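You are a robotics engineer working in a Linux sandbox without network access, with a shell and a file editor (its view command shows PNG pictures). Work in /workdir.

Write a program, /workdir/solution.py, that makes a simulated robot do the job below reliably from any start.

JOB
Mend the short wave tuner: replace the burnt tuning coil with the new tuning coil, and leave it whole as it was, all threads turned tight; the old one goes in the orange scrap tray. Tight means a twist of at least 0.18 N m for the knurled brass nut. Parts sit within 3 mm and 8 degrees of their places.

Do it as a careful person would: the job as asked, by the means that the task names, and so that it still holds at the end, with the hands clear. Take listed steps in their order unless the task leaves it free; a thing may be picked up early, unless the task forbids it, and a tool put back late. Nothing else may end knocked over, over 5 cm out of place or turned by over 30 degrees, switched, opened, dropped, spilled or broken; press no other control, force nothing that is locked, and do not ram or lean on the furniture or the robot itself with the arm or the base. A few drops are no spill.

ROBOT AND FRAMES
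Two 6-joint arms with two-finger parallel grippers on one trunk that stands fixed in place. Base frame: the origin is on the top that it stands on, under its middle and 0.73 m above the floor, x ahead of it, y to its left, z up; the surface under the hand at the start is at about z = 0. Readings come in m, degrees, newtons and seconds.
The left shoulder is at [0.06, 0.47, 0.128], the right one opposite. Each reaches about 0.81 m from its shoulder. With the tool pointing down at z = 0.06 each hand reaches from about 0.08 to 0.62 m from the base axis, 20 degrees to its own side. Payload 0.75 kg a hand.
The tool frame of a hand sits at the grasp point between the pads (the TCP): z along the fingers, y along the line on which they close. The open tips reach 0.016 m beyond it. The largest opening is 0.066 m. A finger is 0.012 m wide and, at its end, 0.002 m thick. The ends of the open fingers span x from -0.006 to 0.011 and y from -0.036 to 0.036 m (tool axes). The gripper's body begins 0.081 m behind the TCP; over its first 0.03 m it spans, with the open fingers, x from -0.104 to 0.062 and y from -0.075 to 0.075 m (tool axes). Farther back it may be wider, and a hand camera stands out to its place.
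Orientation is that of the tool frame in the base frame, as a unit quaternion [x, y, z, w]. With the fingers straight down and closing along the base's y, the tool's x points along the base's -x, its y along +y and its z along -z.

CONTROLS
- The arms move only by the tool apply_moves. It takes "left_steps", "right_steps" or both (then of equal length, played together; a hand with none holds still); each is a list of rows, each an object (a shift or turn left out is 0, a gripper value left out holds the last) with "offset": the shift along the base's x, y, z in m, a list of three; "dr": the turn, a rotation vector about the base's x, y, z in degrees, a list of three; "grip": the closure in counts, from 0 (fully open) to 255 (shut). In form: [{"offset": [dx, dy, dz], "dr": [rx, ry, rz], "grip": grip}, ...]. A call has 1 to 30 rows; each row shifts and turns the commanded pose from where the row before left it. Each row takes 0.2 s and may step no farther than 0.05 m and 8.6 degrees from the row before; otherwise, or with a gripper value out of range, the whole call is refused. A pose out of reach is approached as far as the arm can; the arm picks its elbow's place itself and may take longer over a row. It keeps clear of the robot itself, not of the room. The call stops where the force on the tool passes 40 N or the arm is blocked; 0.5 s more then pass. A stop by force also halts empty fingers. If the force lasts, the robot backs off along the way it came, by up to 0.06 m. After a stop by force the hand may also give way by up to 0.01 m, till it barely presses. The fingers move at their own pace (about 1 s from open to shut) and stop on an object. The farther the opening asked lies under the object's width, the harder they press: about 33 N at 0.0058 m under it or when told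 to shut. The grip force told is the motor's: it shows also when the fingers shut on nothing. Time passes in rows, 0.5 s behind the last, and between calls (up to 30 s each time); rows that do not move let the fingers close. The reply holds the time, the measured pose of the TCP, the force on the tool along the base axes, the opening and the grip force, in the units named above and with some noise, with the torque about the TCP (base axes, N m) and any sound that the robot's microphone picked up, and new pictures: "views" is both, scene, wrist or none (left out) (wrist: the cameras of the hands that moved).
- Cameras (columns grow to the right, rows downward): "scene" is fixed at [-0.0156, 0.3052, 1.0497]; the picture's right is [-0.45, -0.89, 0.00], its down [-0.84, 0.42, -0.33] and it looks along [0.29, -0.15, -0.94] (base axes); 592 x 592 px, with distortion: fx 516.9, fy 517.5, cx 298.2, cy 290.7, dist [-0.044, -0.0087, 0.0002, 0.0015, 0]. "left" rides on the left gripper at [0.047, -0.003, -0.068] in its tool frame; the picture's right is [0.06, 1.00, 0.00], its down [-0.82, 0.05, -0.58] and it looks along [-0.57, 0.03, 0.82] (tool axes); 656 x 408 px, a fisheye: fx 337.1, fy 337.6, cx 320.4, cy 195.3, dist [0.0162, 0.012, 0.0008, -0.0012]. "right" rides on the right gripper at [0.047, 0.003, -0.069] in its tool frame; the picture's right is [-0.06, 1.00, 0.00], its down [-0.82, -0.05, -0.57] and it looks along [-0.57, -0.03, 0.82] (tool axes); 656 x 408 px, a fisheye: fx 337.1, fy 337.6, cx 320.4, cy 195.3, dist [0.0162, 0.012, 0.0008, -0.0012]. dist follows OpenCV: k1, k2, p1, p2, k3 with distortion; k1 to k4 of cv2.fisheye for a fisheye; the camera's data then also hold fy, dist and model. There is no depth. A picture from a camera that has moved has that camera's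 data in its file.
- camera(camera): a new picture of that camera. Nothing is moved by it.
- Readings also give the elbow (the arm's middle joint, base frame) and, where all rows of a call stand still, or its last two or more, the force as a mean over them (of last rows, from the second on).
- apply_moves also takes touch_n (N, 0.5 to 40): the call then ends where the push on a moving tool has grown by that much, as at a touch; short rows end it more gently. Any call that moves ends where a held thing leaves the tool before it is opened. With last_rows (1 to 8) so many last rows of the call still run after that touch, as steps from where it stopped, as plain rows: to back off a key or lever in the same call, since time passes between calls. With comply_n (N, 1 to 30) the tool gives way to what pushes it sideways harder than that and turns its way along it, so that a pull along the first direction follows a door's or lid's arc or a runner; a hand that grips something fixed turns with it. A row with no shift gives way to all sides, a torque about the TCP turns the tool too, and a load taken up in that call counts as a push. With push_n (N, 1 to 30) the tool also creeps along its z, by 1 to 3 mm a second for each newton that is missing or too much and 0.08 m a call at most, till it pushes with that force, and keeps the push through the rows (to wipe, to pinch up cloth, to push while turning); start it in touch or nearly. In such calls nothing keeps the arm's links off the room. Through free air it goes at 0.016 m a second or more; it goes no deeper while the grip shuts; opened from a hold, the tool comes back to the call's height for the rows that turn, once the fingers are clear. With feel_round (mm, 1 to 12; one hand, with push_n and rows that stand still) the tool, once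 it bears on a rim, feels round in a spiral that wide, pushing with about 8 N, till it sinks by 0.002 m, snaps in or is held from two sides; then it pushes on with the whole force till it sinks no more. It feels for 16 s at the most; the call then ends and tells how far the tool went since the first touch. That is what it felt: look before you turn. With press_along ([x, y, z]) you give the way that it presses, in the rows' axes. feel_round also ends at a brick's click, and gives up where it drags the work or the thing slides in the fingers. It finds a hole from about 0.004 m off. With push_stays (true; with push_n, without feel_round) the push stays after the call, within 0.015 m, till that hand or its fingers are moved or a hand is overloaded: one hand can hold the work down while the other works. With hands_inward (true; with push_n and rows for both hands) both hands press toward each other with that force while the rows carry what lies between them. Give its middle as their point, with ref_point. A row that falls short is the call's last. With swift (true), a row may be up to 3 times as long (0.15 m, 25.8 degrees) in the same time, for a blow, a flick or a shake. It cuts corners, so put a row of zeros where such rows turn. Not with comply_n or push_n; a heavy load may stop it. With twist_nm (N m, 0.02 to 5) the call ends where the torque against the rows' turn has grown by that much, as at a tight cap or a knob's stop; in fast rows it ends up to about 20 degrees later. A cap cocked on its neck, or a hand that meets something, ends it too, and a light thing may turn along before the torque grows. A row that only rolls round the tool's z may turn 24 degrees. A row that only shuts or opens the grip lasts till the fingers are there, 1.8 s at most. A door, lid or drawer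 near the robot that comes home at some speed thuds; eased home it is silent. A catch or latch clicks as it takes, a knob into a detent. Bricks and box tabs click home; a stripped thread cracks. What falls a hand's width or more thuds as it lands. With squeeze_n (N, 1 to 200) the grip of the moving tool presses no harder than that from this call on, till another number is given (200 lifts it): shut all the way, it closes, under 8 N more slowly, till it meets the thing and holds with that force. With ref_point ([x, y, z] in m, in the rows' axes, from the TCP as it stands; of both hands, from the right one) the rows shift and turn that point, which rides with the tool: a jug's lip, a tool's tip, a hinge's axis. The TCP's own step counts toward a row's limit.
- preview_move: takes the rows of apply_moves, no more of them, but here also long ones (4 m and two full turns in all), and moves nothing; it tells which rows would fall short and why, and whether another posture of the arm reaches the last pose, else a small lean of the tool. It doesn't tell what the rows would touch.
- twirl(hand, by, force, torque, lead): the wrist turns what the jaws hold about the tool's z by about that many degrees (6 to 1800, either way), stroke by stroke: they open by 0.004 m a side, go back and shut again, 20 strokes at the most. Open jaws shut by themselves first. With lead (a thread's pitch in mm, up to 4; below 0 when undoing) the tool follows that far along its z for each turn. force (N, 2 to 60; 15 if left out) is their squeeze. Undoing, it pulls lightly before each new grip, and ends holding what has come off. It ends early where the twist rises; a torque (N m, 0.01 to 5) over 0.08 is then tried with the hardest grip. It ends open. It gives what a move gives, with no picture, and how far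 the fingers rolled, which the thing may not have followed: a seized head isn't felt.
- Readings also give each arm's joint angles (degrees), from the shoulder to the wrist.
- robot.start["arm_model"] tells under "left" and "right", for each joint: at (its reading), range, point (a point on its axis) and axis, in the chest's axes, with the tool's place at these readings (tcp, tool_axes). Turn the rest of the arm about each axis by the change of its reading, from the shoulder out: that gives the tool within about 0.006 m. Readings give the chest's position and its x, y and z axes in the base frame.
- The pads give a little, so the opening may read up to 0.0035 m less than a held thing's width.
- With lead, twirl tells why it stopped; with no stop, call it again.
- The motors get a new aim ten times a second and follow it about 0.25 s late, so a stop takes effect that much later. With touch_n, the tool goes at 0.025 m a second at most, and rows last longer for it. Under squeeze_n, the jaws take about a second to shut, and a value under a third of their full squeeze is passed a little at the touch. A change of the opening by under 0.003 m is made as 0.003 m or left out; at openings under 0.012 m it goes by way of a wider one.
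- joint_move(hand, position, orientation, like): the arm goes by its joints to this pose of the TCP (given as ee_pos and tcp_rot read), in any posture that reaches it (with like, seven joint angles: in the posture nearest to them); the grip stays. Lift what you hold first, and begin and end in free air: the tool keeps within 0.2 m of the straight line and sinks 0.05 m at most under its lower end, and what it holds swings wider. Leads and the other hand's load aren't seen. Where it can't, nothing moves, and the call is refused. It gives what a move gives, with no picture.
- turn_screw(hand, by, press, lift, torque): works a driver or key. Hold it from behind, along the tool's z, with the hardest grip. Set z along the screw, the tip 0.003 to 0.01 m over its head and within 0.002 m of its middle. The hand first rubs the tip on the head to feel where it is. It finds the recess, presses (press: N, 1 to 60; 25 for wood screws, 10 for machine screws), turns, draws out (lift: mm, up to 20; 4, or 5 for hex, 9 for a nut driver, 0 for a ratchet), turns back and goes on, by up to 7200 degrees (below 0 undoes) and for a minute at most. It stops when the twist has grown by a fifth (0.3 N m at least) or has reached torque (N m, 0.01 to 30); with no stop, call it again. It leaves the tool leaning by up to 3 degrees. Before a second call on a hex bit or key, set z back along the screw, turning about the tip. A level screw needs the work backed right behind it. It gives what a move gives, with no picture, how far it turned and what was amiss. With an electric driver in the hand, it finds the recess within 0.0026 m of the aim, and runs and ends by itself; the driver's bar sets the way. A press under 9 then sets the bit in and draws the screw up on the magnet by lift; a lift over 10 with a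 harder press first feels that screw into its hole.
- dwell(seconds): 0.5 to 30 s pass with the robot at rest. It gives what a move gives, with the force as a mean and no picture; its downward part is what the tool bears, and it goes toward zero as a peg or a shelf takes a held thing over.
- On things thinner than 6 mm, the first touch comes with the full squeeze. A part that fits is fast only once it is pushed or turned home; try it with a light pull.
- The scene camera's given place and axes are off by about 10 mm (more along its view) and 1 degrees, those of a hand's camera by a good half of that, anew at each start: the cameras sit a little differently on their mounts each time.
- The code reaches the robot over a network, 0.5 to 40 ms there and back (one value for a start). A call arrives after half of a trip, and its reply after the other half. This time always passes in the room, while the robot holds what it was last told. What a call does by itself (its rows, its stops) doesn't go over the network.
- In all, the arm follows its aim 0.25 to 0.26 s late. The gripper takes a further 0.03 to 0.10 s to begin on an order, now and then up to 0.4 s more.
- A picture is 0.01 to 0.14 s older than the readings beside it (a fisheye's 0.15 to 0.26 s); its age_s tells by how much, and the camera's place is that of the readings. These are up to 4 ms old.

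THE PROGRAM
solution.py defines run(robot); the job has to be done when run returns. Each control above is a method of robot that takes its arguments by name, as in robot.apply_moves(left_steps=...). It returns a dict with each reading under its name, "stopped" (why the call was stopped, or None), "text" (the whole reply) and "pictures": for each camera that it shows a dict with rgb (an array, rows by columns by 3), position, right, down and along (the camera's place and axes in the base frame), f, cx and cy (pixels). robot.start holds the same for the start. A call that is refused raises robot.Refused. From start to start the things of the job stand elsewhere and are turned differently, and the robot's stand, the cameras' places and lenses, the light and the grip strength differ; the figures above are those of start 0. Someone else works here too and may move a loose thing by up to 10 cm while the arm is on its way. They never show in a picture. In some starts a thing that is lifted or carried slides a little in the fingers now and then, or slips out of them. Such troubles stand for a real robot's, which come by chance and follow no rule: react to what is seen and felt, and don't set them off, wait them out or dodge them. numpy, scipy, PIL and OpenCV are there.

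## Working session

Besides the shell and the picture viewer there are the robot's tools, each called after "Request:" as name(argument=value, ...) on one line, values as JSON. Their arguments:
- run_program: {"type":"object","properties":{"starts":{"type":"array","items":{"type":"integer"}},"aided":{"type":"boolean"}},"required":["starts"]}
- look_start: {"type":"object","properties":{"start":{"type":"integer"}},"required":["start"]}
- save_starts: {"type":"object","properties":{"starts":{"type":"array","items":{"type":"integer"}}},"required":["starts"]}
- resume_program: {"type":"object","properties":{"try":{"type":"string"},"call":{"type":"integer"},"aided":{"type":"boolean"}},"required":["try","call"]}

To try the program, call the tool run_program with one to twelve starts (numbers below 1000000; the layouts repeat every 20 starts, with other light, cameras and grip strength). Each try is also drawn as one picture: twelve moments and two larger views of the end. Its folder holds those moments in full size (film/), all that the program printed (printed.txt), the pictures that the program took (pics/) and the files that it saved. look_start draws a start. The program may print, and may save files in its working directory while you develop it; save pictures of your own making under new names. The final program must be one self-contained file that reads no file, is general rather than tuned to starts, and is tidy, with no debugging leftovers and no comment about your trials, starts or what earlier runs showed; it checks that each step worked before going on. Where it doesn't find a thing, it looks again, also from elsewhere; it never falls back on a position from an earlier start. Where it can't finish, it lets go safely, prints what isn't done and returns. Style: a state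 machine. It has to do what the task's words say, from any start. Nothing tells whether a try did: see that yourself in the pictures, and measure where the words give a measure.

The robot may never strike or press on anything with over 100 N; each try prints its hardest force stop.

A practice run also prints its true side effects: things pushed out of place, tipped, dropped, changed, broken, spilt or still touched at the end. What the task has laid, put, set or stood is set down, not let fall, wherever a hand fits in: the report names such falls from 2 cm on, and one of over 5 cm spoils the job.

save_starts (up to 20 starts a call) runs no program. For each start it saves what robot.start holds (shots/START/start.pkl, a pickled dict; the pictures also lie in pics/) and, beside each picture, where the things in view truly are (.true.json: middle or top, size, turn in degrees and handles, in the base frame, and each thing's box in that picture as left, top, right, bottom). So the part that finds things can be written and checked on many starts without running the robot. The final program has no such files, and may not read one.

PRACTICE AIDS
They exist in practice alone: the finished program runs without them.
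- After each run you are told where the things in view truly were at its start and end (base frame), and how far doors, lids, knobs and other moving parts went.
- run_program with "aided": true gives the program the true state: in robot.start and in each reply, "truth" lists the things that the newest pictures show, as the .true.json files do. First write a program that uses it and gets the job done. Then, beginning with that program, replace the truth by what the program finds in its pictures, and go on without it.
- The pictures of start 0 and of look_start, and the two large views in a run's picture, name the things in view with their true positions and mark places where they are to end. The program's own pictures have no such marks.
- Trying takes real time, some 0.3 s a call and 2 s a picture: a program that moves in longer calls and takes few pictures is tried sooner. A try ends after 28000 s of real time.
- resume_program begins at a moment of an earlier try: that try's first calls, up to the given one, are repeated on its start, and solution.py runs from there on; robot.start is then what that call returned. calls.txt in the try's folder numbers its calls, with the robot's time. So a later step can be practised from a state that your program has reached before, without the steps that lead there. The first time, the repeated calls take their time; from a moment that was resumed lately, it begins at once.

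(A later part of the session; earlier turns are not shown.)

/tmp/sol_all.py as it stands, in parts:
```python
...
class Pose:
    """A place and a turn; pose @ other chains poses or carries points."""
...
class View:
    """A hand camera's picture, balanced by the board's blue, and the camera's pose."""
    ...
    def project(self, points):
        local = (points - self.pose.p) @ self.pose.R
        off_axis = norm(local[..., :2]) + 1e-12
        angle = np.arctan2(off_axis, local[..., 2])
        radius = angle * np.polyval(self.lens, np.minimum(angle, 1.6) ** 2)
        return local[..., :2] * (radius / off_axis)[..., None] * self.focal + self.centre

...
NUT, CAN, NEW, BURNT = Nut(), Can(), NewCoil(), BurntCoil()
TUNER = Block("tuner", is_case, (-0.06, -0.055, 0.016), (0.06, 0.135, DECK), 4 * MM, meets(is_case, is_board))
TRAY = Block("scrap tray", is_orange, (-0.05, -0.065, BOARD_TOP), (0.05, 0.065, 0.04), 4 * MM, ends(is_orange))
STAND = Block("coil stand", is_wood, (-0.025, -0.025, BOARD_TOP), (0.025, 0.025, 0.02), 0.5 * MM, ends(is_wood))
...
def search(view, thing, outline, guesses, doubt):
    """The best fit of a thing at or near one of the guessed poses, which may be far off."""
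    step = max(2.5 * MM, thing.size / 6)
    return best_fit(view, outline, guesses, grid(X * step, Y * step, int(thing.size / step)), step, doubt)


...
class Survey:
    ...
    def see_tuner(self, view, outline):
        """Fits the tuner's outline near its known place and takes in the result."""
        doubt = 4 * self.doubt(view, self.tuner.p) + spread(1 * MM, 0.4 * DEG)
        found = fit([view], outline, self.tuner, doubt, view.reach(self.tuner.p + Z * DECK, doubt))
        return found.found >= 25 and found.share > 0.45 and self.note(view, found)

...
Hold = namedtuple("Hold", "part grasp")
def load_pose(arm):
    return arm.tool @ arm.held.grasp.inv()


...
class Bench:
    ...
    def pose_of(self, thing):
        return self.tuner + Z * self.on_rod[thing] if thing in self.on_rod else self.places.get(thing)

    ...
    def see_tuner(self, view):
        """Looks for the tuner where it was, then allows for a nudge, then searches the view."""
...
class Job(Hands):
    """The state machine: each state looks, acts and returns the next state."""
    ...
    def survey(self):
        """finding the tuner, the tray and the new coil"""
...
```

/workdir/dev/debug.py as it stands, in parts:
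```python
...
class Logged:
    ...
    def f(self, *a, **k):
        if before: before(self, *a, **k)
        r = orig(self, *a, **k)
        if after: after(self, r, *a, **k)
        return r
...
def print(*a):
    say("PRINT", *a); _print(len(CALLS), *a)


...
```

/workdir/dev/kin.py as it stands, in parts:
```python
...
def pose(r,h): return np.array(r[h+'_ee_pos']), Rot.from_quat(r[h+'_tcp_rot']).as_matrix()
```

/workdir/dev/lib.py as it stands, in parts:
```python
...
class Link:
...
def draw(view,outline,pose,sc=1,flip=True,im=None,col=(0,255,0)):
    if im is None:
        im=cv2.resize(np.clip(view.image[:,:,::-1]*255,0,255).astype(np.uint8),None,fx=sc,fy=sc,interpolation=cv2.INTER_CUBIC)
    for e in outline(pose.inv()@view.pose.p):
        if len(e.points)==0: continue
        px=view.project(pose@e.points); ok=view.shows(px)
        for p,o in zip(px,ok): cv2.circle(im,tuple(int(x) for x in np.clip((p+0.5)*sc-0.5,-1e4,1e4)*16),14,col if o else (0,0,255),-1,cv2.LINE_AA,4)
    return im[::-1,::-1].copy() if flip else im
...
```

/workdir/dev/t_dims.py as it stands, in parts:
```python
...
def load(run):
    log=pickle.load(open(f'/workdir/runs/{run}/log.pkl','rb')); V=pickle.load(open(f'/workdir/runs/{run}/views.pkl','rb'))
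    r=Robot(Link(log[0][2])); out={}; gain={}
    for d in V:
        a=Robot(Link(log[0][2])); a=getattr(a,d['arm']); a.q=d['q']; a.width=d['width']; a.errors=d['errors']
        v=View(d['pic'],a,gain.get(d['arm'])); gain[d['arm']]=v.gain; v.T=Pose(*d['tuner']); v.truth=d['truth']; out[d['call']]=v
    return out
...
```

```bash
cd /workdir; cut -c1-190 runs/015_start2/log.txt | grep -v "^ *[0-9]* view" | head -210
```

```text
   0 STATE survey
   0   tuner True 5 130/0.75 rod moved in view [346.5 -38.  -28.4] 
   0   tuner True 1 72/0.47 rod moved in view [17.2 10.7  1.8] 
   4   tuner True 1 138/0.82 rod moved in view [ 3.7  1.9 -0.1] err [-2.1 -7.5  0. ] tilt 0/0
   7   tuner True 1 99/0.61 rod moved in view [ 1.1  1.1 -1.2] err [-2.8 -6.   0. ] tilt 0/0
  10   tuner True 1 105/0.72 rod moved in view [ 0.8 -2.1  2.8] err [-2.5 -5.9  0. ] tilt 0/0
  14   tuner True 1 165/0.81 rod moved in view [0.5 0.2 0.8] err [-2.8 -5.5  0. ] tilt 0/0
  17   tuner True 1 157/0.89 rod moved in view [-0.4  1.2 -0.3] err [-1.1 -4.5  0. ] tilt 0/0
  20   tuner True 1 105/0.66 rod moved in view [0.1 0.7 0.2] err [-2.2 -5.   0. ] tilt 0/0
  23   see coil stand - None  
  23   see scrap tray 95/0.85 [ 343.3 -285.7   -1.4]  err [-1.8 -5.6 -1.4] tilt 0/0
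  27   see coil stand 52/1.00 [340.3 237.1  -4.9]  
  27   see new coil 95/0.73 [257.6 176.6  23.9]  err [-1.1 -2.  -1.3] tilt 91/90
  27 STATE take_off_nut
  31   tuner True 1 169/0.92 rod moved in view [-0.  -0.2  0.8] err [-2.2 -4.6  0. ] tilt 0/0
  31   see nut 46/0.82 [343.1 -44.2 139.6] rod err [-1.7 -4.  -0.9] tilt 2/0
  31 plan nut None
  31 PRINT take_off_nut: no hand can take the nut where it is
  31 STATE recover
  32 STATE take_off_nut
  35   tuner True 1 151/0.97 rod moved in view [ 0.6  0.5 -0.7] err [-1.7 -4.7  0. ] tilt 0/0
  35   see nut 47/0.82 [342.8 -44.8 141. ] rod err [-2.2 -4.6  0.5] tilt 2/0
  35 plan nut ('right', 0, array([56.4, 33.2, 56.7,  0.6, 89.3,  0.3]))
  39   tuner True 1 141/0.95 rod moved in view [-0.4 -0.1 -0.1] err [-2.  -4.8  0. ] tilt 0/0
  39   see nut 39/0.68 [341.9 -46.  143.1] rod err [-3.  -5.9  2.6] tilt 1/0
  43   settle True 3
  44 gripped r w 24.1 F [ 2.5  2.1 -0.7] tw -0.02 load [ -0.9  -1.8 142.2]
  45   roll -145.2 r w 23.7 F [ 7.9 10.9 -0.1] tw -0.07 load [  2.2   1.3 142.5]
  47   roll 290.0 r w 35.6 F [ 1.3  1.8 -0.8] tw 0.04 load [ -3.   -0.6 143.3]
  48   settle True 1
  49   check r w 25.5 F [1.4 2.5 0. ] tw 0.03 load [ -0.1  -1.7 143.3]
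  50   roll -289.2 r w 25.5 F [2.5 3.4 2.9] tw -0.08 load [ -1.6  -0.8 144. ]
  52   roll 289.6 r w 35.5 F [ 0.1  0.1 -0.4] tw 0.06 load [ -2.4  -1.6 144.1]
  53   settle True 1
  54   check r w 24.1 F [4.5 7.5 3.1] tw -0.02 load [ -0.1  -0.5 144.2]
  55   roll -289.0 r w 23.8 F [ 2.3  3.1 -0.2] tw -0.07 load [ -0.4  -0.3 145.1]
  57   roll 289.9 r w 35.7 F [ 0.   2.1 -0.6] tw 0.02 load [ -1.1  -1.1 145.7]
  59   settle True 2
  60   check r w 25.4 F [ 1.2 -0.1 -0.3] tw -0.00 load [ -0.1  -1.3 143.4]
  61   roll -288.7 r w 23.7 F [ 5.8  7.4 -0.7] tw -0.10 load [  1.4   0.6 143.5]
  63   roll 289.8 r w 35.7 F [ 0.3  0.9 -0.3] tw 0.05 load [ -2.   -2.7 141.9]
  66   settle True 3
  67   check r w 25.5 F [ 1.   0.8 -0.5] tw 0.03 load [ -0.1  -1.4 144.3]
  68   roll -289.1 r w 25.5 F [ 0.7 -0.5 -0.5] tw -0.07 load [ -1.5  -0.7 145.2]
  69   exert [0. 0. 6.] r w 25.5 F [ 1.8  1.4 -8.9] tw 0.08 load [ -1.5  -0.8 145.2]
  70   exert [0. 0. 0.] r w 25.5 F [-0.2  0.7  0.7] tw 0.01 load [ -1.5  -0.7 145.1]
  72   roll 289.4 r w 35.5 F [ 1.   0.6 -0.7] tw 0.04 load [ -1.3  -0.7 145.7]
  73   settle True 1
  74   check r w 24.4 F [2.5 4.9 3.5] tw -0.02 load [ -0.1  -3.4 144.7]
  75   roll -289.6 r w 23.8 F [0.  0.1 1.8] tw -0.06 load [ -1.8  -2.4 146. ]
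  76   exert [0. 0. 6.] r w 23.8 F [  0.6  -0.5 -14.5] tw -0.02 load [ -1.8  -2.4 146.2]
  77   exert [0. 0. 0.] r w 23.8 F [-0.1  0.3 -4.3] tw -0.07 load [ -1.9  -2.4 146.1]
  79   roll 289.7 r w 35.7 F [0.5 0.7 0.1] tw 0.05 load [ -2.   -2.2 148. ]
  80   settle True 1
  81   check r w 25.5 F [ 2.8  4.1 -0.1] tw 0.01 load [ -0.   -1.4 145. ]
  82   roll -288.8 r w 25.4 F [1.8 2.5 0.5] tw -0.06 load [  0.4  -1.3 145.6]
  83   exert [0. 0. 6.] r w 25.4 F [ 2.1  2.4 -8.9] tw 0.05 load [  0.4  -1.3 145.7]
  84   exert [0. 0. 0.] r w 25.4 F [0.8 1.9 0.5] tw -0.10 load [  0.4  -1.3 145.6]
  86   roll 289.9 r w 36.4 F [1.9 3.9 1.6] tw 0.04 load [  0.9   0.4 148.8]
  90   settle True 4
  91   check r w 25.0 F [2.7 3.5 4.9] tw 0.03 load [  0.2  -3.5 148.3]
  92   roll -289.4 r w 23.8 F [ 0.  -1.   0.1] tw -0.08 load [ -0.4  -1.6 148.9]
  93   exert [0. 0. 6.] r w 23.8 F [ -0.6  -1.  -12.8] tw -0.02 load [ -0.4  -1.7 149.1]
  94   exert [0. 0. 0.] r w 23.8 F [ 1.   2.  -0.2] tw -0.03 load [ -0.5  -1.6 149. ]
  96   roll 289.4 r w 35.7 F [2.4 3.1 1.3] tw 0.01 load [  0.1   0.1 150.8]
  98   settle True 2
  99   check r w 25.4 F [ 0.3  0.4 -0.3] tw 0.05 load [  0.   -1.8 146.6]
 100   roll -288.9 r w 25.4 F [-2.2 -3.8 -2. ] tw -0.02 load [  0.3  -2.2 151.8]
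 101   exert [0. 0. 6.] r w 25.4 F [ 1.3  1.6 -2.6] tw 0.01 load [  1.3  -0.8 161.6]
 105   check r w 25.4 F [-0.8 -2.1 -0.4] tw 0.10 load [  1.7  -0.4 164.1]
 105   hold True 1 28/0.72 change [-2.1  0.   1.6 -0.1  4.   0. ] err [-3.8 -4.7 -2. ] tilt 6/2
 108   check r w 25.4 F [ 2.3  4.8 -0.7] tw 0.03 load [-103.5    2.2   70. ]
 108   hold True 6 32/0.59 change [-7.9  0.1  7.2 -0.3 13.7  0.1] err [ 1.6  3.  -8. ] tilt 14/5
 108   see coil stand 43/0.83 [340.7 239.   -1. ]  
 108   see new coil 0/0.00 None  
 111   check r w 25.4 F [ 1.9  4.  -0.9] tw -0.07 load [-104.     0.3   70.9]
 111   hold True 6 28/0.50 change [ 0.2  0.1 -0.1 -0.  -0.6  0. ] err [-0.4  5.2 -4.5] tilt 1/19
 111   see new coil 0/0.00 None  
 113 lowered -2.6 r w 25.4 F [1.  0.3 6.6] tw 0.01 load [-105.3    1.1   20.4]
 115 STATE take_off_nut
 115 STATE take_off_can
 119   tuner True 1 137/0.95 rod moved in view [ 1.  -1.3 -0.8] err [-0.8 -3.9  0. ] tilt 0/0
 119   see can 78/0.61 [343.3 -46.5 128.9] rod err [-1.6 -4.7  0.9] tilt 0/0
 119 plan can ('right', 0, array([56.2, 33.6, 62.1,  0.7, 83.7,  1.3]))
 122   tuner True 1 95/0.77 rod moved in view [-0.6  0.2  0.1] err [-1.1 -3.6  0. ] tilt 0/0
 122   see can 78/0.63 [343.2 -46.2 128.6] rod err [-1.9 -4.4  0.6] tilt 0/0
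 128   settle True 5
 129 gripped r w 52.6 F [-2.1 -3.   0. ] tw -0.02 load [ -0.6  -0.4 128.1]
 133   check r w 52.6 F [-4.2 -7.  -2.6] tw 0.04 load [ -1.6  -1.  220.7]
 133   hold True 6 56/0.58 change [ 0.2  0.1 -0.9  0.3 -0.1  0. ] err [-2.1 -4.9  1.6] tilt 0/0
 136   check r w 52.6 F [-1.3 -1.   0.3] tw 0.03 load [ 115.7 -103.7  126.1]
 136   hold True 6 30/0.46 change [  3.5  -0.2   5.4   0.4 -12.    0.1] err [-13.7 -14.8  -8.6] tilt 12/50
 139   check r w 52.6 F [-1.4 -1.6  0.2] tw -0.08 load [114.6 -97.6 126.1]
 139   hold True 6 40/0.62 change [  5.3  -2.    2.4  -1.8 -36.1  -0.6] err [ 1.6 -2.6  0.7] tilt 36/38
 139   see scrap tray 19/0.47 None  
 139   see nut 21/0.37 None  
 142   check r w 52.6 F [ 2.4  2.7 -1.9] tw 0.02 load [113.8 -99.2 126. ]
 142   hold True 6 73/0.73 change [-0.3 -0.1  0.7 -4.5 -1.9 -4.8] err [-3.  -3.8  0.5] tilt 7/7
 142   see scrap tray 4/0.44 None  
 144 lowered 1.1 r w 52.6 F [0.  0.4 2.7] tw 0.02 load [115.1 -98.9  83.1]
 146 STATE take_off_can
 146 STATE unplug_burnt_coil
 149   tuner True 1 145/0.89 rod moved in view [-0.3 -0.1 -0.1] err [-1.6 -3.9  0. ] tilt 0/0
 149   see burnt coil 79/0.81 [341.2 -48.5 124. ] rod err [-3.1 -5.5  6. ] tilt 2/0
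 156   settle False 4
 158   exert [ -0.  -0. -21.] r w 0.0 F [ 7.8 12.7 24.9] tw 0.00 tool [  0.5 -50.4  72.7]
 162   tuner True 1 90/0.87 rod moved in view [-1.  -1.5  0.7] err [-2.2 -5.   0. ] tilt 0/0
 162   see burnt coil 63/0.65 [342.9 -42.6 120.8] rod err [-2.1 -2.8  2.9] tilt 4/0
 165   settle True 2
 166 gripped l w 31.5 F [0.3 0.8 2.1] tw 0.04 load [  0.6   5.2 119.7]
 167   exert [-0.4  0.8  6. ] l w 31.5 F [  0.2   1.3 -14.1] tw -0.01 load [  0.5   5.1 119.8]
 168   exert [-0.6  1.   8. ] l w 31.5 F [  1.8  -1.3 -10.3] tw -0.16 load [  0.6   5.1 119.7]
 169   exert [-0.7  1.3 10. ] l w 31.5 F [  2.1   0.7 -13.2] tw -0.21 load [  0.7   5.1 119.7]
 170   exert [-0.9  1.6 12. ] l w 31.5 F [ -0.6   2.8 -17.4] tw -0.20 load [  0.9   5.1 120. ]
 171 !! ['heard: pop']
 171   exert [-1.   1.8 14. ] l w 31.6 F [-4.2  9.2 -5.6] tw -0.11 load [  1.2   3.9 127.5]
 172   exert [-1.2  2.1 16. ] l w 31.7 F [-3.4 11.6 -6.2] tw -0.09 load [  1.9   4.  135.5]
 174   check l w 31.6 F [-3.1  9.4 -7.5] tw -0.12 load [  1.6   3.7 136.4]
 174   hold True 6 32/0.47 change [ 5.6 -0.1 -2.3 -0.8 -8.5  0.1] err [-2.  -0.6  2. ] tilt 12/1
 176 lowered -1.5 l w 31.1 F [ 1.8 -1.8  7.2] tw 0.06 load [  0.9   4.8 130.3]
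 184   tuner True 1 126/0.90 rod moved in view [ 0.7  0.1 -0. ] err [-0.5 -4.9  0. ] tilt 0/0
 184   see burnt coil 77/0.80 [340.9 -48.6 131.4] rod err [-2.9 -5.8  5.4] tilt 3/1
 184 STATE unplug_burnt_coil
 184 STATE scrap_burnt_coil
 187   tuner True 1 128/0.96 rod moved in view [-0.1  0.1  0. ] err [-0.5 -4.8  0. ] tilt 0/0
 187   see burnt coil 78/0.81 [340.9 -48.7 131.8] rod err [-3.  -5.9  5.9] tilt 3/1
 190   see nut 11/0.55 None  
 190   see can 62/0.47 None  
 190   see scrap tray 72/0.88 [ 341.2 -286.9    2.1]  err [-3.9 -4.9  2.1] tilt 2/0
 190 plan burnt coil ('right', -55, array([ 74.8,  42. ,  63.6, -51.4,  93.4, -63.9]))
 194   tuner True 1 65/0.68 rod moved in view [-0.1 -0.2  2. ] err [-0.6 -4.7  0. ] tilt 0/0
 194   see burnt coil 82/0.85 [340.  -43.9 129.1] rod err [-2.9 -3.   3.2] tilt 5/1
 196   settle True 1
 197 gripped r w 30.3 F [0.1 0.7 0. ] tw 0.05 load [ -3.3   1.4 129.5]
 201   check r w 30.3 F [ 0.4 -1.  -2.4] tw -0.05 load [ -2.8   1.2 206.4]
 201   hold True 1 60/0.83 change [-0.9  0.   0.5  0.4  4.3  0.5] err [-2.5 -3.3  2.4] tilt 4/1
 205   check r w 30.3 F [ 3.   3.7 -0.3] tw 0.05 load [   2.9 -208.8   74.3]
 205   hold True 6 50/0.68 change [-0.   0.2  1.7  0.2 -2.7  0.4] err [-3.  -3.6  1. ] tilt 92/93
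 205   see scrap tray 30/0.83 [ 340.7 -320.3    1.7]  err [ -4.3 -39.3   1.7] tilt 0/0
 209   check r w 30.3 F [-0.9  0.2  0.7] tw 0.02 load [   1.9 -306.2   72.5]
 209   hold True 6 43/0.58 change [-0.1 -0.3 -1.  -0.4  1.8 -0.5] err [-3.8 -5.5  1.3] tilt 88/91
 209   see nut 11/0.20 None  
 209   see can 16/0.43 None  
 209   see scrap tray 32/0.94 [ 341.2 -281.7    1.6]  err [-3.9 -0.7  1.6] tilt 0/0
 212   check r w 30.3 F [-3.5 -0.1 -0.2] tw 0.07 load [   0.8 -265.6   71.7]
 212   hold True 6 41/0.57 change [ 2.3 -0.2 -2.9 -0.1  1.  -0.1] err [-3.6 -9.9  1.9] tilt 89/92
 212   see nut 10/0.18 None  
 212   see can 16/0.41 None  
 212   see scrap tray 35/1.00 [ 340.7 -315.     1.6]  err [ -4.4 -34.    1.6] tilt 0/0
 215   check r w 30.3 F [ 3.   1.7 -0.2] tw -0.08 load [   6.1 -296.3   76.2]
 215   hold True 6 37/0.51 change [ 1.7 -0.  -0.6 -0.1 -1.  -0.2] err [ -3.3 -10.8   1. ] tilt 91/93
 215   see nut 11/0.20 None  
 215   see can 19/0.31 None  
 217 lowered 1.7 r w 30.2 F [-1.8 -2.8 15. ] tw -0.09 load [   5.3 -295.7   31.7]
 219 STATE scrap_burnt_coil
 223   see can 65/0.52 [ 455.9 -150.9   81.7]  err [-2.9 -6.9 -0.3] tilt 0/0
 223   see scrap tray 90/0.91 [ 342.2 -286.2    0.8]  err [-2.9 -5.2  0.8] tilt 0/0
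 223   see burnt coil 69/0.72 [ 335.7 -339.4   34.4]  err [-5.3 -7.4  4.1] tilt 90/90
 223 STATE lay_on_new_coil
 228   see coil stand 47/0.96 [338.  239.7  -1.9]  
 228   see nut 19/0.70 None  
 228   see new coil 121/0.89 [257.1 177.6  22.7]  err [-1.8 -0.1 -2.9] tilt 91/90
 228 plan new coil ('right', -55, array([72.2, 55.6, 44.5,  5.6, 43.7, -4.9]))
 233   see new coil 94/0.61 [257.4 172.9  26.6]  err [-1.1 -4.8  0.3] tilt 90/90
 238   settle True 4
 239 gripped r w 31.5 F [-1.5 -5.1  0.2] tw 0.02 load [-91.7 219.2  29.1]
 243   check r w 31.5 F [ 1.3  1.9 -2.5] tw 0.02 load [-91.4 219.5  68.1]
 243   hold True 6 63/0.50 change [ 2.3  0.1  3.1  0.1 -0.4  0.2] err [-0.2 -3.9  0.2] tilt 90/89
 246   check r w 31.5 F [0.1 0.4 1.9] tw -0.02 load [  0.6 -22.9 210.7]
 246   hold True 6 73/0.59 change [ 0.1  0.  -0.1  0.3 -0.2  0.4] err [-1.4 -4.2 -0.2] tilt 1/1
 246   tuner True 1 69/0.73 rod moved in view [-0.1  0.1  0.6] err [-0.3 -4.9  0. ] tilt 0/0
 250   check r w 31.5 F [1.  1.5 0.9] tw 0.04 load [  0.2   1.2 197.4]
 250   hold True 6 77/0.63 change [-0. -0. -0. -0.  0. -0.] err [-0.7 -3.8 -0.5] tilt 0/1
 252   settle True 1
 253   check r w 31.5 F [-0.7  0.7  1.7] tw 0.05 load [  0.4   0.9 187. ]
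 255 lowered -0.6 r w 31.5 F [-2.7  0.4  4.8] tw 0.06 load [ -0.2   0.8 125.4]
 257 STATE lay_on_new_coil
 261   tuner True 1 136/0.91 rod moved in view [ 0.8  0.  -2.2] err [ 0.6 -4.   0. ] tilt 0/0
 261   see new coil 76/0.50 None rod 
 264   see can 88/0.67 [ 459.  -149.8   82.4]  err [ 0.3 -6.   0.4] tilt 1/0
 264   see new coil 81/0.52 [344.4 -46.2 126.5] rod err [-0.5 -5.6  0.5] tilt 1/0
 264 STATE plug_new_coil
 264 plan new coil ('right', 0, array([56.3, 33.5, 62.4,  0.8, 83.6,  1.4]))
 268   tuner True 1 100/0.83 rod moved in view [-0.4 -0.  -0.1] err [ 0.5 -3.9  0. ] tilt 0/0
 268   see new coil 89/0.60 [344.  -45.7 126.6] rod err [-1.1 -5.3  0.6] tilt 1/0
 274   settle False 5
 275 gripped r w 30.0 F [-1.5 -2.4  0.5] tw -0.03 load [  0.    0.7 128. ]
 275   stripe -31.4
 276   roll 60.0 r w 30.0 F [-1.  -2.2  0.9] tw 0.05 load [  0.3   0.3 128. ]
 278   check r w 30.0 F [ 0.2 -1.8  0.1] tw 0.04 load [  0.1   0.4 128. ]
 278   hold True 6 47/0.46 change [ 0.5 -0.   1.5 -0.3  0.7  0. ] err [-1.2 -3.4  0.5] tilt 1/0
 278   stripe 88.6
 279   exert [-0. -0. -4.] r w 30.0 F [1.9 2.2 1.5] tw -0.00 load [ -0.8  -0.4 122.6]
 280   exert [-0. -0. -7.] r w 30.0 F [2.9 4.3 9.4] tw 0.01 load [ -1.   -0.4 119.8]
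 281   exert [ -0.  -0. -10.] r w 30.0 F [ 0.8  2.6 14. ] tw 0.02 load [ -1.2  -0.5 119.7]
 282   exert [ -0.  -0. -13.] r w 30.0 F [ 2.3  4.  15.4] tw -0.02 load [ -1.2  -0.4 119.7]
 283   exert [ -0.  -0. -16.] r w 30.0 F [ 1.1  1.3 17.1] tw -0.04 load [ -1.3  -0.6 119.7]
 284   exert [ -0.  -0. -19.] r w 30.0 F [ 2.   3.6 20. ] tw -0.00 load [ -1.4  -0.7 119.5]
 285   exert [ -0.  -0. -22.] r w 30.0 F [ 1.5  2.4 24.1] tw -0.01 load [ -1.5  -0.8 119.4]
 286 !! ['heard: snap']
 286   exert [ -0.  -0. -25.] r w 30.0 F [ 2.8  5.2 27.9] tw -0.00 load [ -1.1  -0.7 118.2]
 287   exert [0. 0. 0.] r w 30.0 F [2.2 2.8 5.3] tw -0.07 load [ -0.9  -0.9 118.4]
 293   tuner True 1 151/0.94 rod moved in view [ 0.6 -0.3 -0.2] err [ 1.2 -4.4  0. ] tilt 0/0
 293   see new coil 73/0.48 None rod 
 296   see can 88/0.67 [ 459.1 -149.5   83.2]  err [ 0.4 -5.7  1.2] tilt 1/0
 296   see new coil 89/0.57 [344.7 -46.9 118.6] rod err [-0.5 -5.5  0.6] tilt 1/0
 296 STATE put_on_can
 299   see can 94/0.73 [ 458.8 -150.4   82.3]  err [-0.1 -6.3  0.3] tilt 0/0
 299 plan can ('right', 0, array([39. , 35.2, 68.3,  0.8, 75.9, 12.6]))
 302   see can 78/0.67 [ 458.6 -149.5   80.9]  err [ 4.3 -1.4 -0.6] tilt 10/0
```

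```bash
cd /workdir; cut -c1-190 runs/015_start0/log.txt | grep -v "^ *[0-9]* view" | head -40
```

```text
   0 STATE survey
   0   tuner True 5 107/0.61 rod moved in view [346.7  61.5 -13.6] 
   0   tuner False 7 62/0.43 rod moved in view [0. 0. 0.] 
   4   tuner True 1 137/0.79 rod moved in view [1.2 0.5 0.8] err [-2.3 -6.6  0. ] tilt 0/0
   7   tuner True 1 112/0.70 rod moved in view [-0.6 -0.  -0.2] err [-3.3 -5.9  0. ] tilt 0/0
  10   tuner True 1 116/0.81 rod moved in view [ 1.2 -0.4  1.7] err [-3.4 -4.1  0. ] tilt 0/0
  14   tuner True 1 154/0.73 rod moved in view [ 4.7 20.1  1.7] err [-5.3 -3.4  0. ] tilt 0/0
  17   tuner True 1 146/0.82 rod moved in view [ 0.4  1.8 -0.9] err [-3.9 -2.   0. ] tilt 0/0
  20   tuner True 1 100/0.61 rod moved in view [ 0.1 -1.5 -2.4] err [-5.3 -1.2  0. ] tilt 0/0
  23   see coil stand - None  
  23   see scrap tray 106/1.00 [ 339.6 -180.5    3.4]  err [-5.5  0.   3.4] tilt 1/0
  27   see coil stand 52/1.00 [338.6 339.2  -1.4]  
  27   see new coil 101/0.73 [283.9 301.6  25.2]  err [-3.4 -0.2 -1.1] tilt 90/90
  27 STATE take_off_nut
  30   tuner True 1 148/0.87 rod moved in view [ 0.2 -0.2 -0.3] err [-5.1 -0.7  0. ] tilt 0/0
  30   see nut 49/0.88 [341.   56.3 136.6] rod err [-3.9 -3.6 -3.9] tilt 1/0
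  30 plan nut None
  30 PRINT take_off_nut: no hand can take the nut where it is
  30 STATE recover
  31 STATE take_off_nut
  34   tuner True 1 128/0.85 rod moved in view [-0.3 -0.  -0.1] err [-5.3 -0.7  0. ] tilt 0/0
  34   see nut 45/0.80 [341.2  55.6 135.4] rod err [-3.9 -4.3 -5.1] tilt 1/0
  34 plan nut None
  34 PRINT take_off_nut: no hand can take the nut where it is
  34 STATE recover
  35 STATE take_off_nut
  38   tuner True 1 127/0.85 rod moved in view [ 0.1  0.1 -0.1] err [-5.2 -0.5  0. ] tilt 0/0
  38   see nut 48/0.86 [341.4  55.6 135.2] rod err [-3.6 -4.3 -5.3] tilt 1/0
  38 plan nut None
  38 PRINT take_off_nut: no hand can take the nut where it is
  38 STATE recover
  39 STATE take_off_nut
  42   tuner True 1 123/0.81 rod moved in view [-0.3 -0.  -0. ] err [-5.5 -0.4  0. ] tilt 0/0
  42   see nut 49/0.88 [341.1  55.7 135.2] rod err [-3.9 -4.2 -5.3] tilt 1/0
  42 plan nut None
  42 PRINT take_off_nut: no hand can take the nut where it is
  42 STATE recover
  43 STATE take_off_nut
  46   tuner True 1 128/0.85 rod moved in view [ 0.1  0.1 -0. ] err [-5.3 -0.4  0. ] tilt 0/0
  46   see nut 50/0.89 [341.   56.5 136.3] rod err [-3.9 -3.4 -4.2] tilt 1/0
```

```bash
cd /workdir; cut -c1-190 runs/015_start2/log.txt | grep -v "^ *[0-9]* view" | sed -n 210,245p; python3 -c "
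import pickle
d=pickle.load(open('runs/015_start2/views.pkl','rb'))
t0=0
for i,(n,k,r) in enumerate(d['calls']):
    if 43<=i<=62 or 97<=i<=146:
        st=k.get('right_steps') or []
        print(i+1,n,len(st),st[0].get('grip') if st else '',k.get('squeeze_n',''),r.get('time_s'),r.get('right_gripper_width'),r.get('right_grasp_force'))
"
```

```text
 302   see can 78/0.67 [ 458.6 -149.5   80.9]  err [ 4.3 -1.4 -0.6] tilt 10/0
 304   settle True 1
 305 gripped r w 53.0 F [3.6 3.1 1. ] tw -0.04 load [ 116.  -101.1   81.4]
 309   check r w 53.0 F [-0.1 -0.5 -3.1] tw 0.03 load [ 115.1 -103.1  122.3]
 309   hold True 6 52/0.57 change [ 0.9  0.9 -1.3  1.9 10.4 -0.2] err [-2.  -5.4  1.5] tilt 1/0
 312   check r w 53.0 F [-4.1 -4.9 -3.7] tw -0.04 load [ 34.7 -11.3 219.8]
 312   hold True 6 62/0.65 change [-0.8  0.   0.9  0.2 -0.4 -0. ] err [ 0.1 -4.8  1. ] tilt 0/0
 312   tuner True 1 69/0.85 rod moved in view [-0.7 -0.4  0.1] err [ 0.8 -4.5  0. ] tilt 0/0
 316   check r w 53.0 F [-0.1 -0.1  0.3] tw -0.05 load [  0.1   0.7 147.1]
 316   hold True 6 58/0.62 change [ 0.4 -0.1 -0.3 -0.3  0.1  0. ] err [-0.4 -4.1  1.4] tilt 0/1
 320   settle True 3
 321   check r w 52.9 F [0.8 0.3 0.4] tw 0.04 load [  0.    0.7 134.7]
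 323 lowered 2.3 r w 53.0 F [-1.  -0.9  9.8] tw 0.03 load [  0.6   1.2 130.3]
 325 STATE put_on_can
 328   tuner True 1 124/0.92 rod moved in view [ 0.3 -0.2  0.8] err [ 1.2 -4.3  0. ] tilt 0/0
 328   see can 78/0.62 [344.8 -46.9 128. ] rod err [ 0.9 -4.   0. ] tilt 0/0
 328 STATE lay_on_nut
 331   see nut 39/0.68 [238.6 -49.4  21. ]  err [-0.3 -2.3 -2.5] tilt 0/0
 331 plan nut None
 331 plan nut None
 331 PRINT lay_on_nut: no hand can take the nut where it is
 331 STATE recover
 332 STATE lay_on_nut
 335   see nut 38/0.68 [239.  -48.9  20.1]  err [ 0.1 -1.8 -3.4] tilt 1/0
 335 plan nut None
 335 plan nut None
 335 PRINT lay_on_nut: no hand can take the nut where it is
 335 STATE recover
 336 STATE lay_on_nut
 339   see nut 37/0.66 [238.8 -49.1  20.2]  err [-0.1 -1.9 -3.3] tilt 1/0
 339 plan nut None
 339 plan nut None
 339 PRINT lay_on_nut: no hand can take the nut where it is
 339 STATE recover
 340 STATE lay_on_nut
 343   see nut 37/0.66 [238.6 -49.2  20.6]  err [-0.3 -2.  -2.9] tilt 2/0
44 apply_moves 1 255 200 60.2 0.0241 32.9
45 apply_moves 8 None  62.3 0.0237 33.6
46 apply_moves 1 116 200 63.2 0.0356 0.0
47 apply_moves 15 None  66.7 0.0356 0.1
48 apply_moves 3 None  67.8 0.0356 0.0
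49 apply_moves 1 255 25 69.2 0.0255 22.5
50 apply_moves 15 None  72.7 0.0255 22.7
51 apply_moves 1 116 200 73.6 0.0355 0.1
52 apply_moves 15 None  77.1 0.0355 0.1
53 apply_moves 3 None  78.2 0.0355 0.2
54 apply_moves 1 255 25 79.5 0.0241 22.2
55 apply_moves 15 None  83.1 0.0238 20.9
56 apply_moves 1 116 200 84.0 0.0357 0.1
57 apply_moves 15 None  87.5 0.0357 0.0
58 apply_moves 3 None  88.6 0.0357 0.0
59 apply_moves 3 None  89.7 0.0357 0.0
60 apply_moves 1 255 25 90.8 0.0254 23.0
61 apply_moves 15 None  94.4 0.0237 26.2
62 apply_moves 1 116 200 95.3 0.0357 0.0
63 apply_moves 15 None  98.9 0.0357 0.0
98 apply_moves 3 None  158.8 0.0357 0.0
99 apply_moves 1 255 25 159.9 0.0254 22.3
100 apply_moves 15 None  163.4 0.0254 22.7
101 apply_moves 4 None  164.9 0.0254 22.6
102 apply_moves 3 None  166.0 0.0254 22.9
103 apply_moves 3 None  167.1 0.0254 22.9
104 dwell 0   168.2 0.0254 22.4
105 camera 0   None None None
106 apply_moves 27 None  174.3 0.0254 22.7
107 dwell 0   175.4 0.0254 22.4
108 camera 0   None None None
109 apply_moves 5 None  177.3 0.0254 22.8
110 dwell 0   178.4 0.0254 22.7
111 camera 0   None None None
112 apply_moves 7 None  180.6 0.0254 22.7
113 apply_moves 5 None  182.1 0.0254 22.6
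114 apply_moves 1 100 200 183.0 0.0404 0.0
115 apply_moves 6 None  184.7 0.0404 0.1
116 apply_moves 12 None  187.7 0.0404 0.0
117 apply_moves 1 0 200 188.8 0.066 0.1
118 dwell 0   189.9 0.066 0.0
119 camera 0   None None None
120 apply_moves 4 None  191.5 0.066 0.1
121 dwell 0   192.6 0.066 0.1
122 camera 0   None None None
123 apply_moves 7 None  194.7 0.066 0.1
124 apply_moves 3 None  195.8 0.066 0.0
125 apply_moves 3 None  196.9 0.066 0.1
126 apply_moves 3 None  198.1 0.066 0.1
127 apply_moves 3 None  199.2 0.066 0.1
128 apply_moves 3 None  200.3 0.066 0.1
129 apply_moves 1 255 14 201.8 0.0526 12.3
130 apply_moves 6 None  203.5 0.0526 12.4
131 apply_moves 7 None  205.4 0.0526 12.1
132 dwell 0   206.6 0.0526 12.1
133 camera 0   None None None
134 apply_moves 10 None  209.3 0.0526 11.9
135 dwell 0   210.4 0.0526 11.6
136 camera 0   None None None
137 apply_moves 18 None  214.8 0.0526 11.2
138 dwell 0   215.9 0.0526 11.8
139 camera 0   None None None
140 apply_moves 11 None  219.2 0.0526 11.8
141 dwell 0   220.3 0.0526 11.3
142 camera 0   None None None
143 apply_moves 7 None  222.4 0.0526 11.5
144 apply_moves 5 None  223.9 0.0526 12.2
145 apply_moves 1 0 200 224.8 0.0657 0.0
146 apply_moves 7 None  226.7 0.0657 0.0
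147 apply_moves 21 None  231.5 0.0657 0.0
```

```bash
cd /workdir; cat dev/mont.py; cat >> dev/lib.py <<'EOF'

PARTS={p.name:p for p in (NUT,CAN,NEW,BURNT,TRAY,STAND,TUNER)}
class Run:
    def __init__(s,path):
        s.d=pickle.load(open(f'/workdir/runs/{path}/views.pkl','rb')); s.views=s.d['views']; s.calls=s.d['calls']
    def at(s,call):
        """(job, view, record) as they were just before the view at this call was used"""
        v=min(s.views,key=lambda v:abs(v['call']-call))
        job=Job(Link(s.d['start'])); arm=getattr(job.robot,v['arm']); b=job.bench
        arm.q,arm.width,arm.errors=v['q'],v['width'],v['errors']
        b.survey.tuner=Pose(*v['tuner']); b.survey.knows_tuner=True
        b.on_rod={PARTS[n]:z for n,z in v['on_rod'].items()}; b.places={PARTS[n]:Pose(*x) for n,x in v['places'].items()}
        if v['held']: arm.held=Hold(PARTS[v['held'][0]],Pose(*v['held'][1:]))
        return job,View(v['pic'],arm,v['gain']),v
def grid_im(ims,cols,path):
    h=max(i.shape[0] for i in ims); w=max(i.shape[1] for i in ims)
    out=np.zeros((h*((len(ims)+cols-1)//cols),w*cols,3),np.uint8)
    for k,i in enumerate(ims): out[h*(k//cols):h*(k//cols)+i.shape[0],w*(k%cols):w*(k%cols)+i.shape[1]]=i
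    cv2.imwrite(path,out)
EOF
cat > dev/t_a.py <<'EOF'
from lib import *
r=Run('015_start2'); ims=[]
for c in (105,108,111,133,136,139):
    job,v,rec=r.at(c); ims.append(draw(v,v.arm.held.part.outline,load_pose(v.arm)))
grid_im(ims,2,'/tmp/a.png')
EOF
cd dev && python3 t_a.py
```

```text
import sys, cv2, numpy as np
def mont(files,out,cols=3,scale=1.0,flip=False):
    ims=[]
    for f in files:
        im=cv2.imread(f) if isinstance(f,str) else f
        if flip: im=im[::-1,::-1].copy()
        im=cv2.resize(im,None,fx=scale,fy=scale,interpolation=cv2.INTER_CUBIC if scale>1 else cv2.INTER_AREA)
        if isinstance(f,str): cv2.putText(im,f.split('/')[-1],(5,15),0,0.5,(0,255,255),1)
        ims.append(im)
    H=max(i.shape[0] for i in ims);W=max(i.shape[1] for i in ims)
    rows=(len(ims)+cols-1)//cols
    o=np.zeros((H*rows,W*cols,3),np.uint8)
    for k,i in enumerate(ims):
        o[k//cols*H:k//cols*H+i.shape[0],k%cols*W:k%cols*W+i.shape[1]]=i
    cv2.imwrite(out,o)
if __name__=='__main__':
    mont(sys.argv[5:],sys.argv[1],int(sys.argv[2]),float(sys.argv[3]),int(sys.argv[4]))
```

View /tmp/a.png

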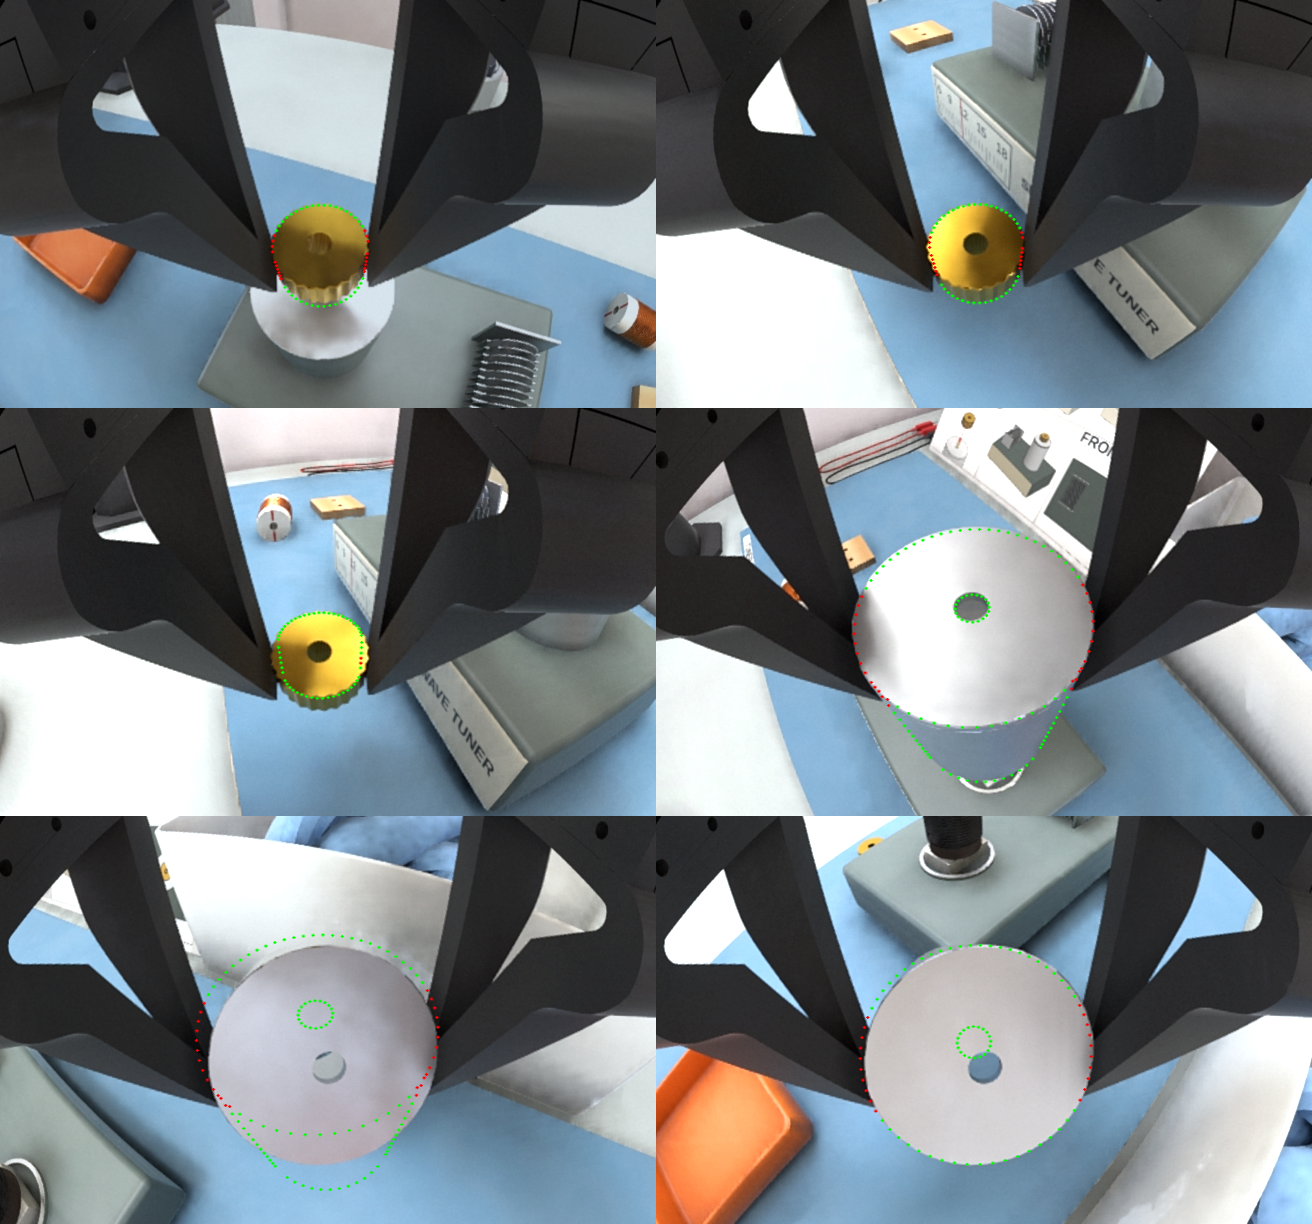

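```bash
cd /workdir
cat > dev/t_a.py <<'EOF'
from lib import *
r=Run('015_start2'); ims=[]
print([k for k in r.calls[285][2].keys()], r.calls[285][2].get('heard'))
def crop(im,v,p,sc,h=110):
    c=(v.size-1-v.project(p))*sc; x,y=int(c[0]),int(c[1]); im=cv2.copyMakeBorder(im,400,400,400,400,0); return im[y+400-h*2:y+400+h*2,x+400-h*2:x+400+h*2]
for c,t,sc in ((39,NUT,4),(331,NUT,6),(261,NEW,3),(268,NEW,2),(190,CAN,3),(162,BURNT,2)):
    job,v,rec=r.at(c); b=job.bench
    if t in b.on_rod: b.see_tuner(v)
    e=b.pose_of(t); f=search(v,t,t.outline,[e],t.doubt); print(c,f.found,f.share,f.pose.p*1e3)
    ims.append(crop(draw(v,t.outline,f.pose,sc),v,f.pose@(-Z*t.length/3),sc))
grid_im(ims,3,'/tmp/a.png')
EOF
cd dev && python3 t_a.py
```

```text
['stopped', 'text', 'time_s', 'left_ee_pos', 'left_tcp_rot', 'left_wrist_force', 'left_ft_torque', 'left_gripper_width', 'left_grasp_force', 'left_joint angles', 'left_elbow', 'right_ee_pos', 'right_tcp_rot', 'right_wrist_force', 'right_ft_torque', 'right_gripper_width', 'right_grasp_force', 'right_joint angles', 'right_elbow', "right joints allow a turn about the tool's z of", 'chest position', 'chest axes', 'heard', 'truth'] snap
39 39 0.6842105263157895 [342.35 -45.74 143.09]
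331 39 0.6842105263157895 [238.64 -49.36  20.97]
261 75 0.4934210526315789 [343.31 -46.61 126.58]
268 89 0.6013513513513513 [344.23 -45.79 126.53]
190 63 0.47368421052631576 [ 455.09 -150.95   83.21]
162 63 0.6494845360824743 [343.44 -41.27 120.87]
```

View /tmp/a.png

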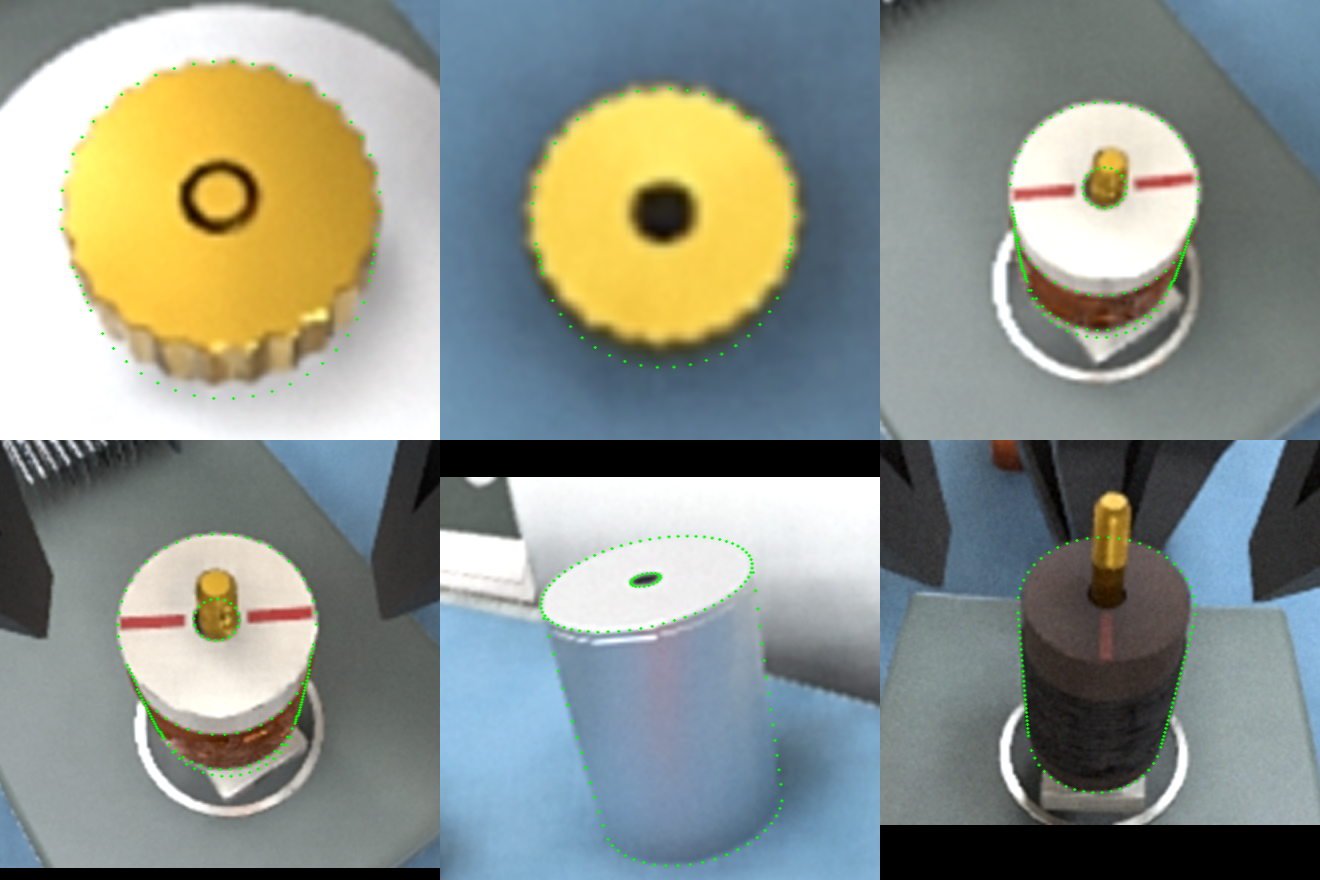

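```bash
cd /workdir; cat >> dev/lib.py <<'EOF'
def crop_at(im,v,p,sc,h=220):
    c=(v.size-1-v.project(p))*sc; x,y=int(c[0]),int(c[1]); im=cv2.copyMakeBorder(im,600,600,600,600,0); return im[max(0,y+600-h):y+600+h,max(0,x+600-h):x+600+h]
EOF
cat > dev/t_a.py <<'EOF'
from lib import *
r=Run('015_start2'); ims=[]
for c,t,sc in ((10,NUT,6),(20,NUT,6),(17,NUT,6),(228,NUT,9),(223,NUT,9),(105,NUT,3)):
    job,v,rec=r.at(c); b=job.bench
    if t in b.on_rod: b.see_tuner(v)
    e=b.pose_of(t) or load_pose(v.arm)
    ims.append(crop_at(draw(v,lambda e:[],e,sc),v,e@(-Z*t.length/3),sc,160))
grid_im(ims,3,'/tmp/a.png')
EOF
cd dev && python3 t_a.py
```

```text
(no output)
```

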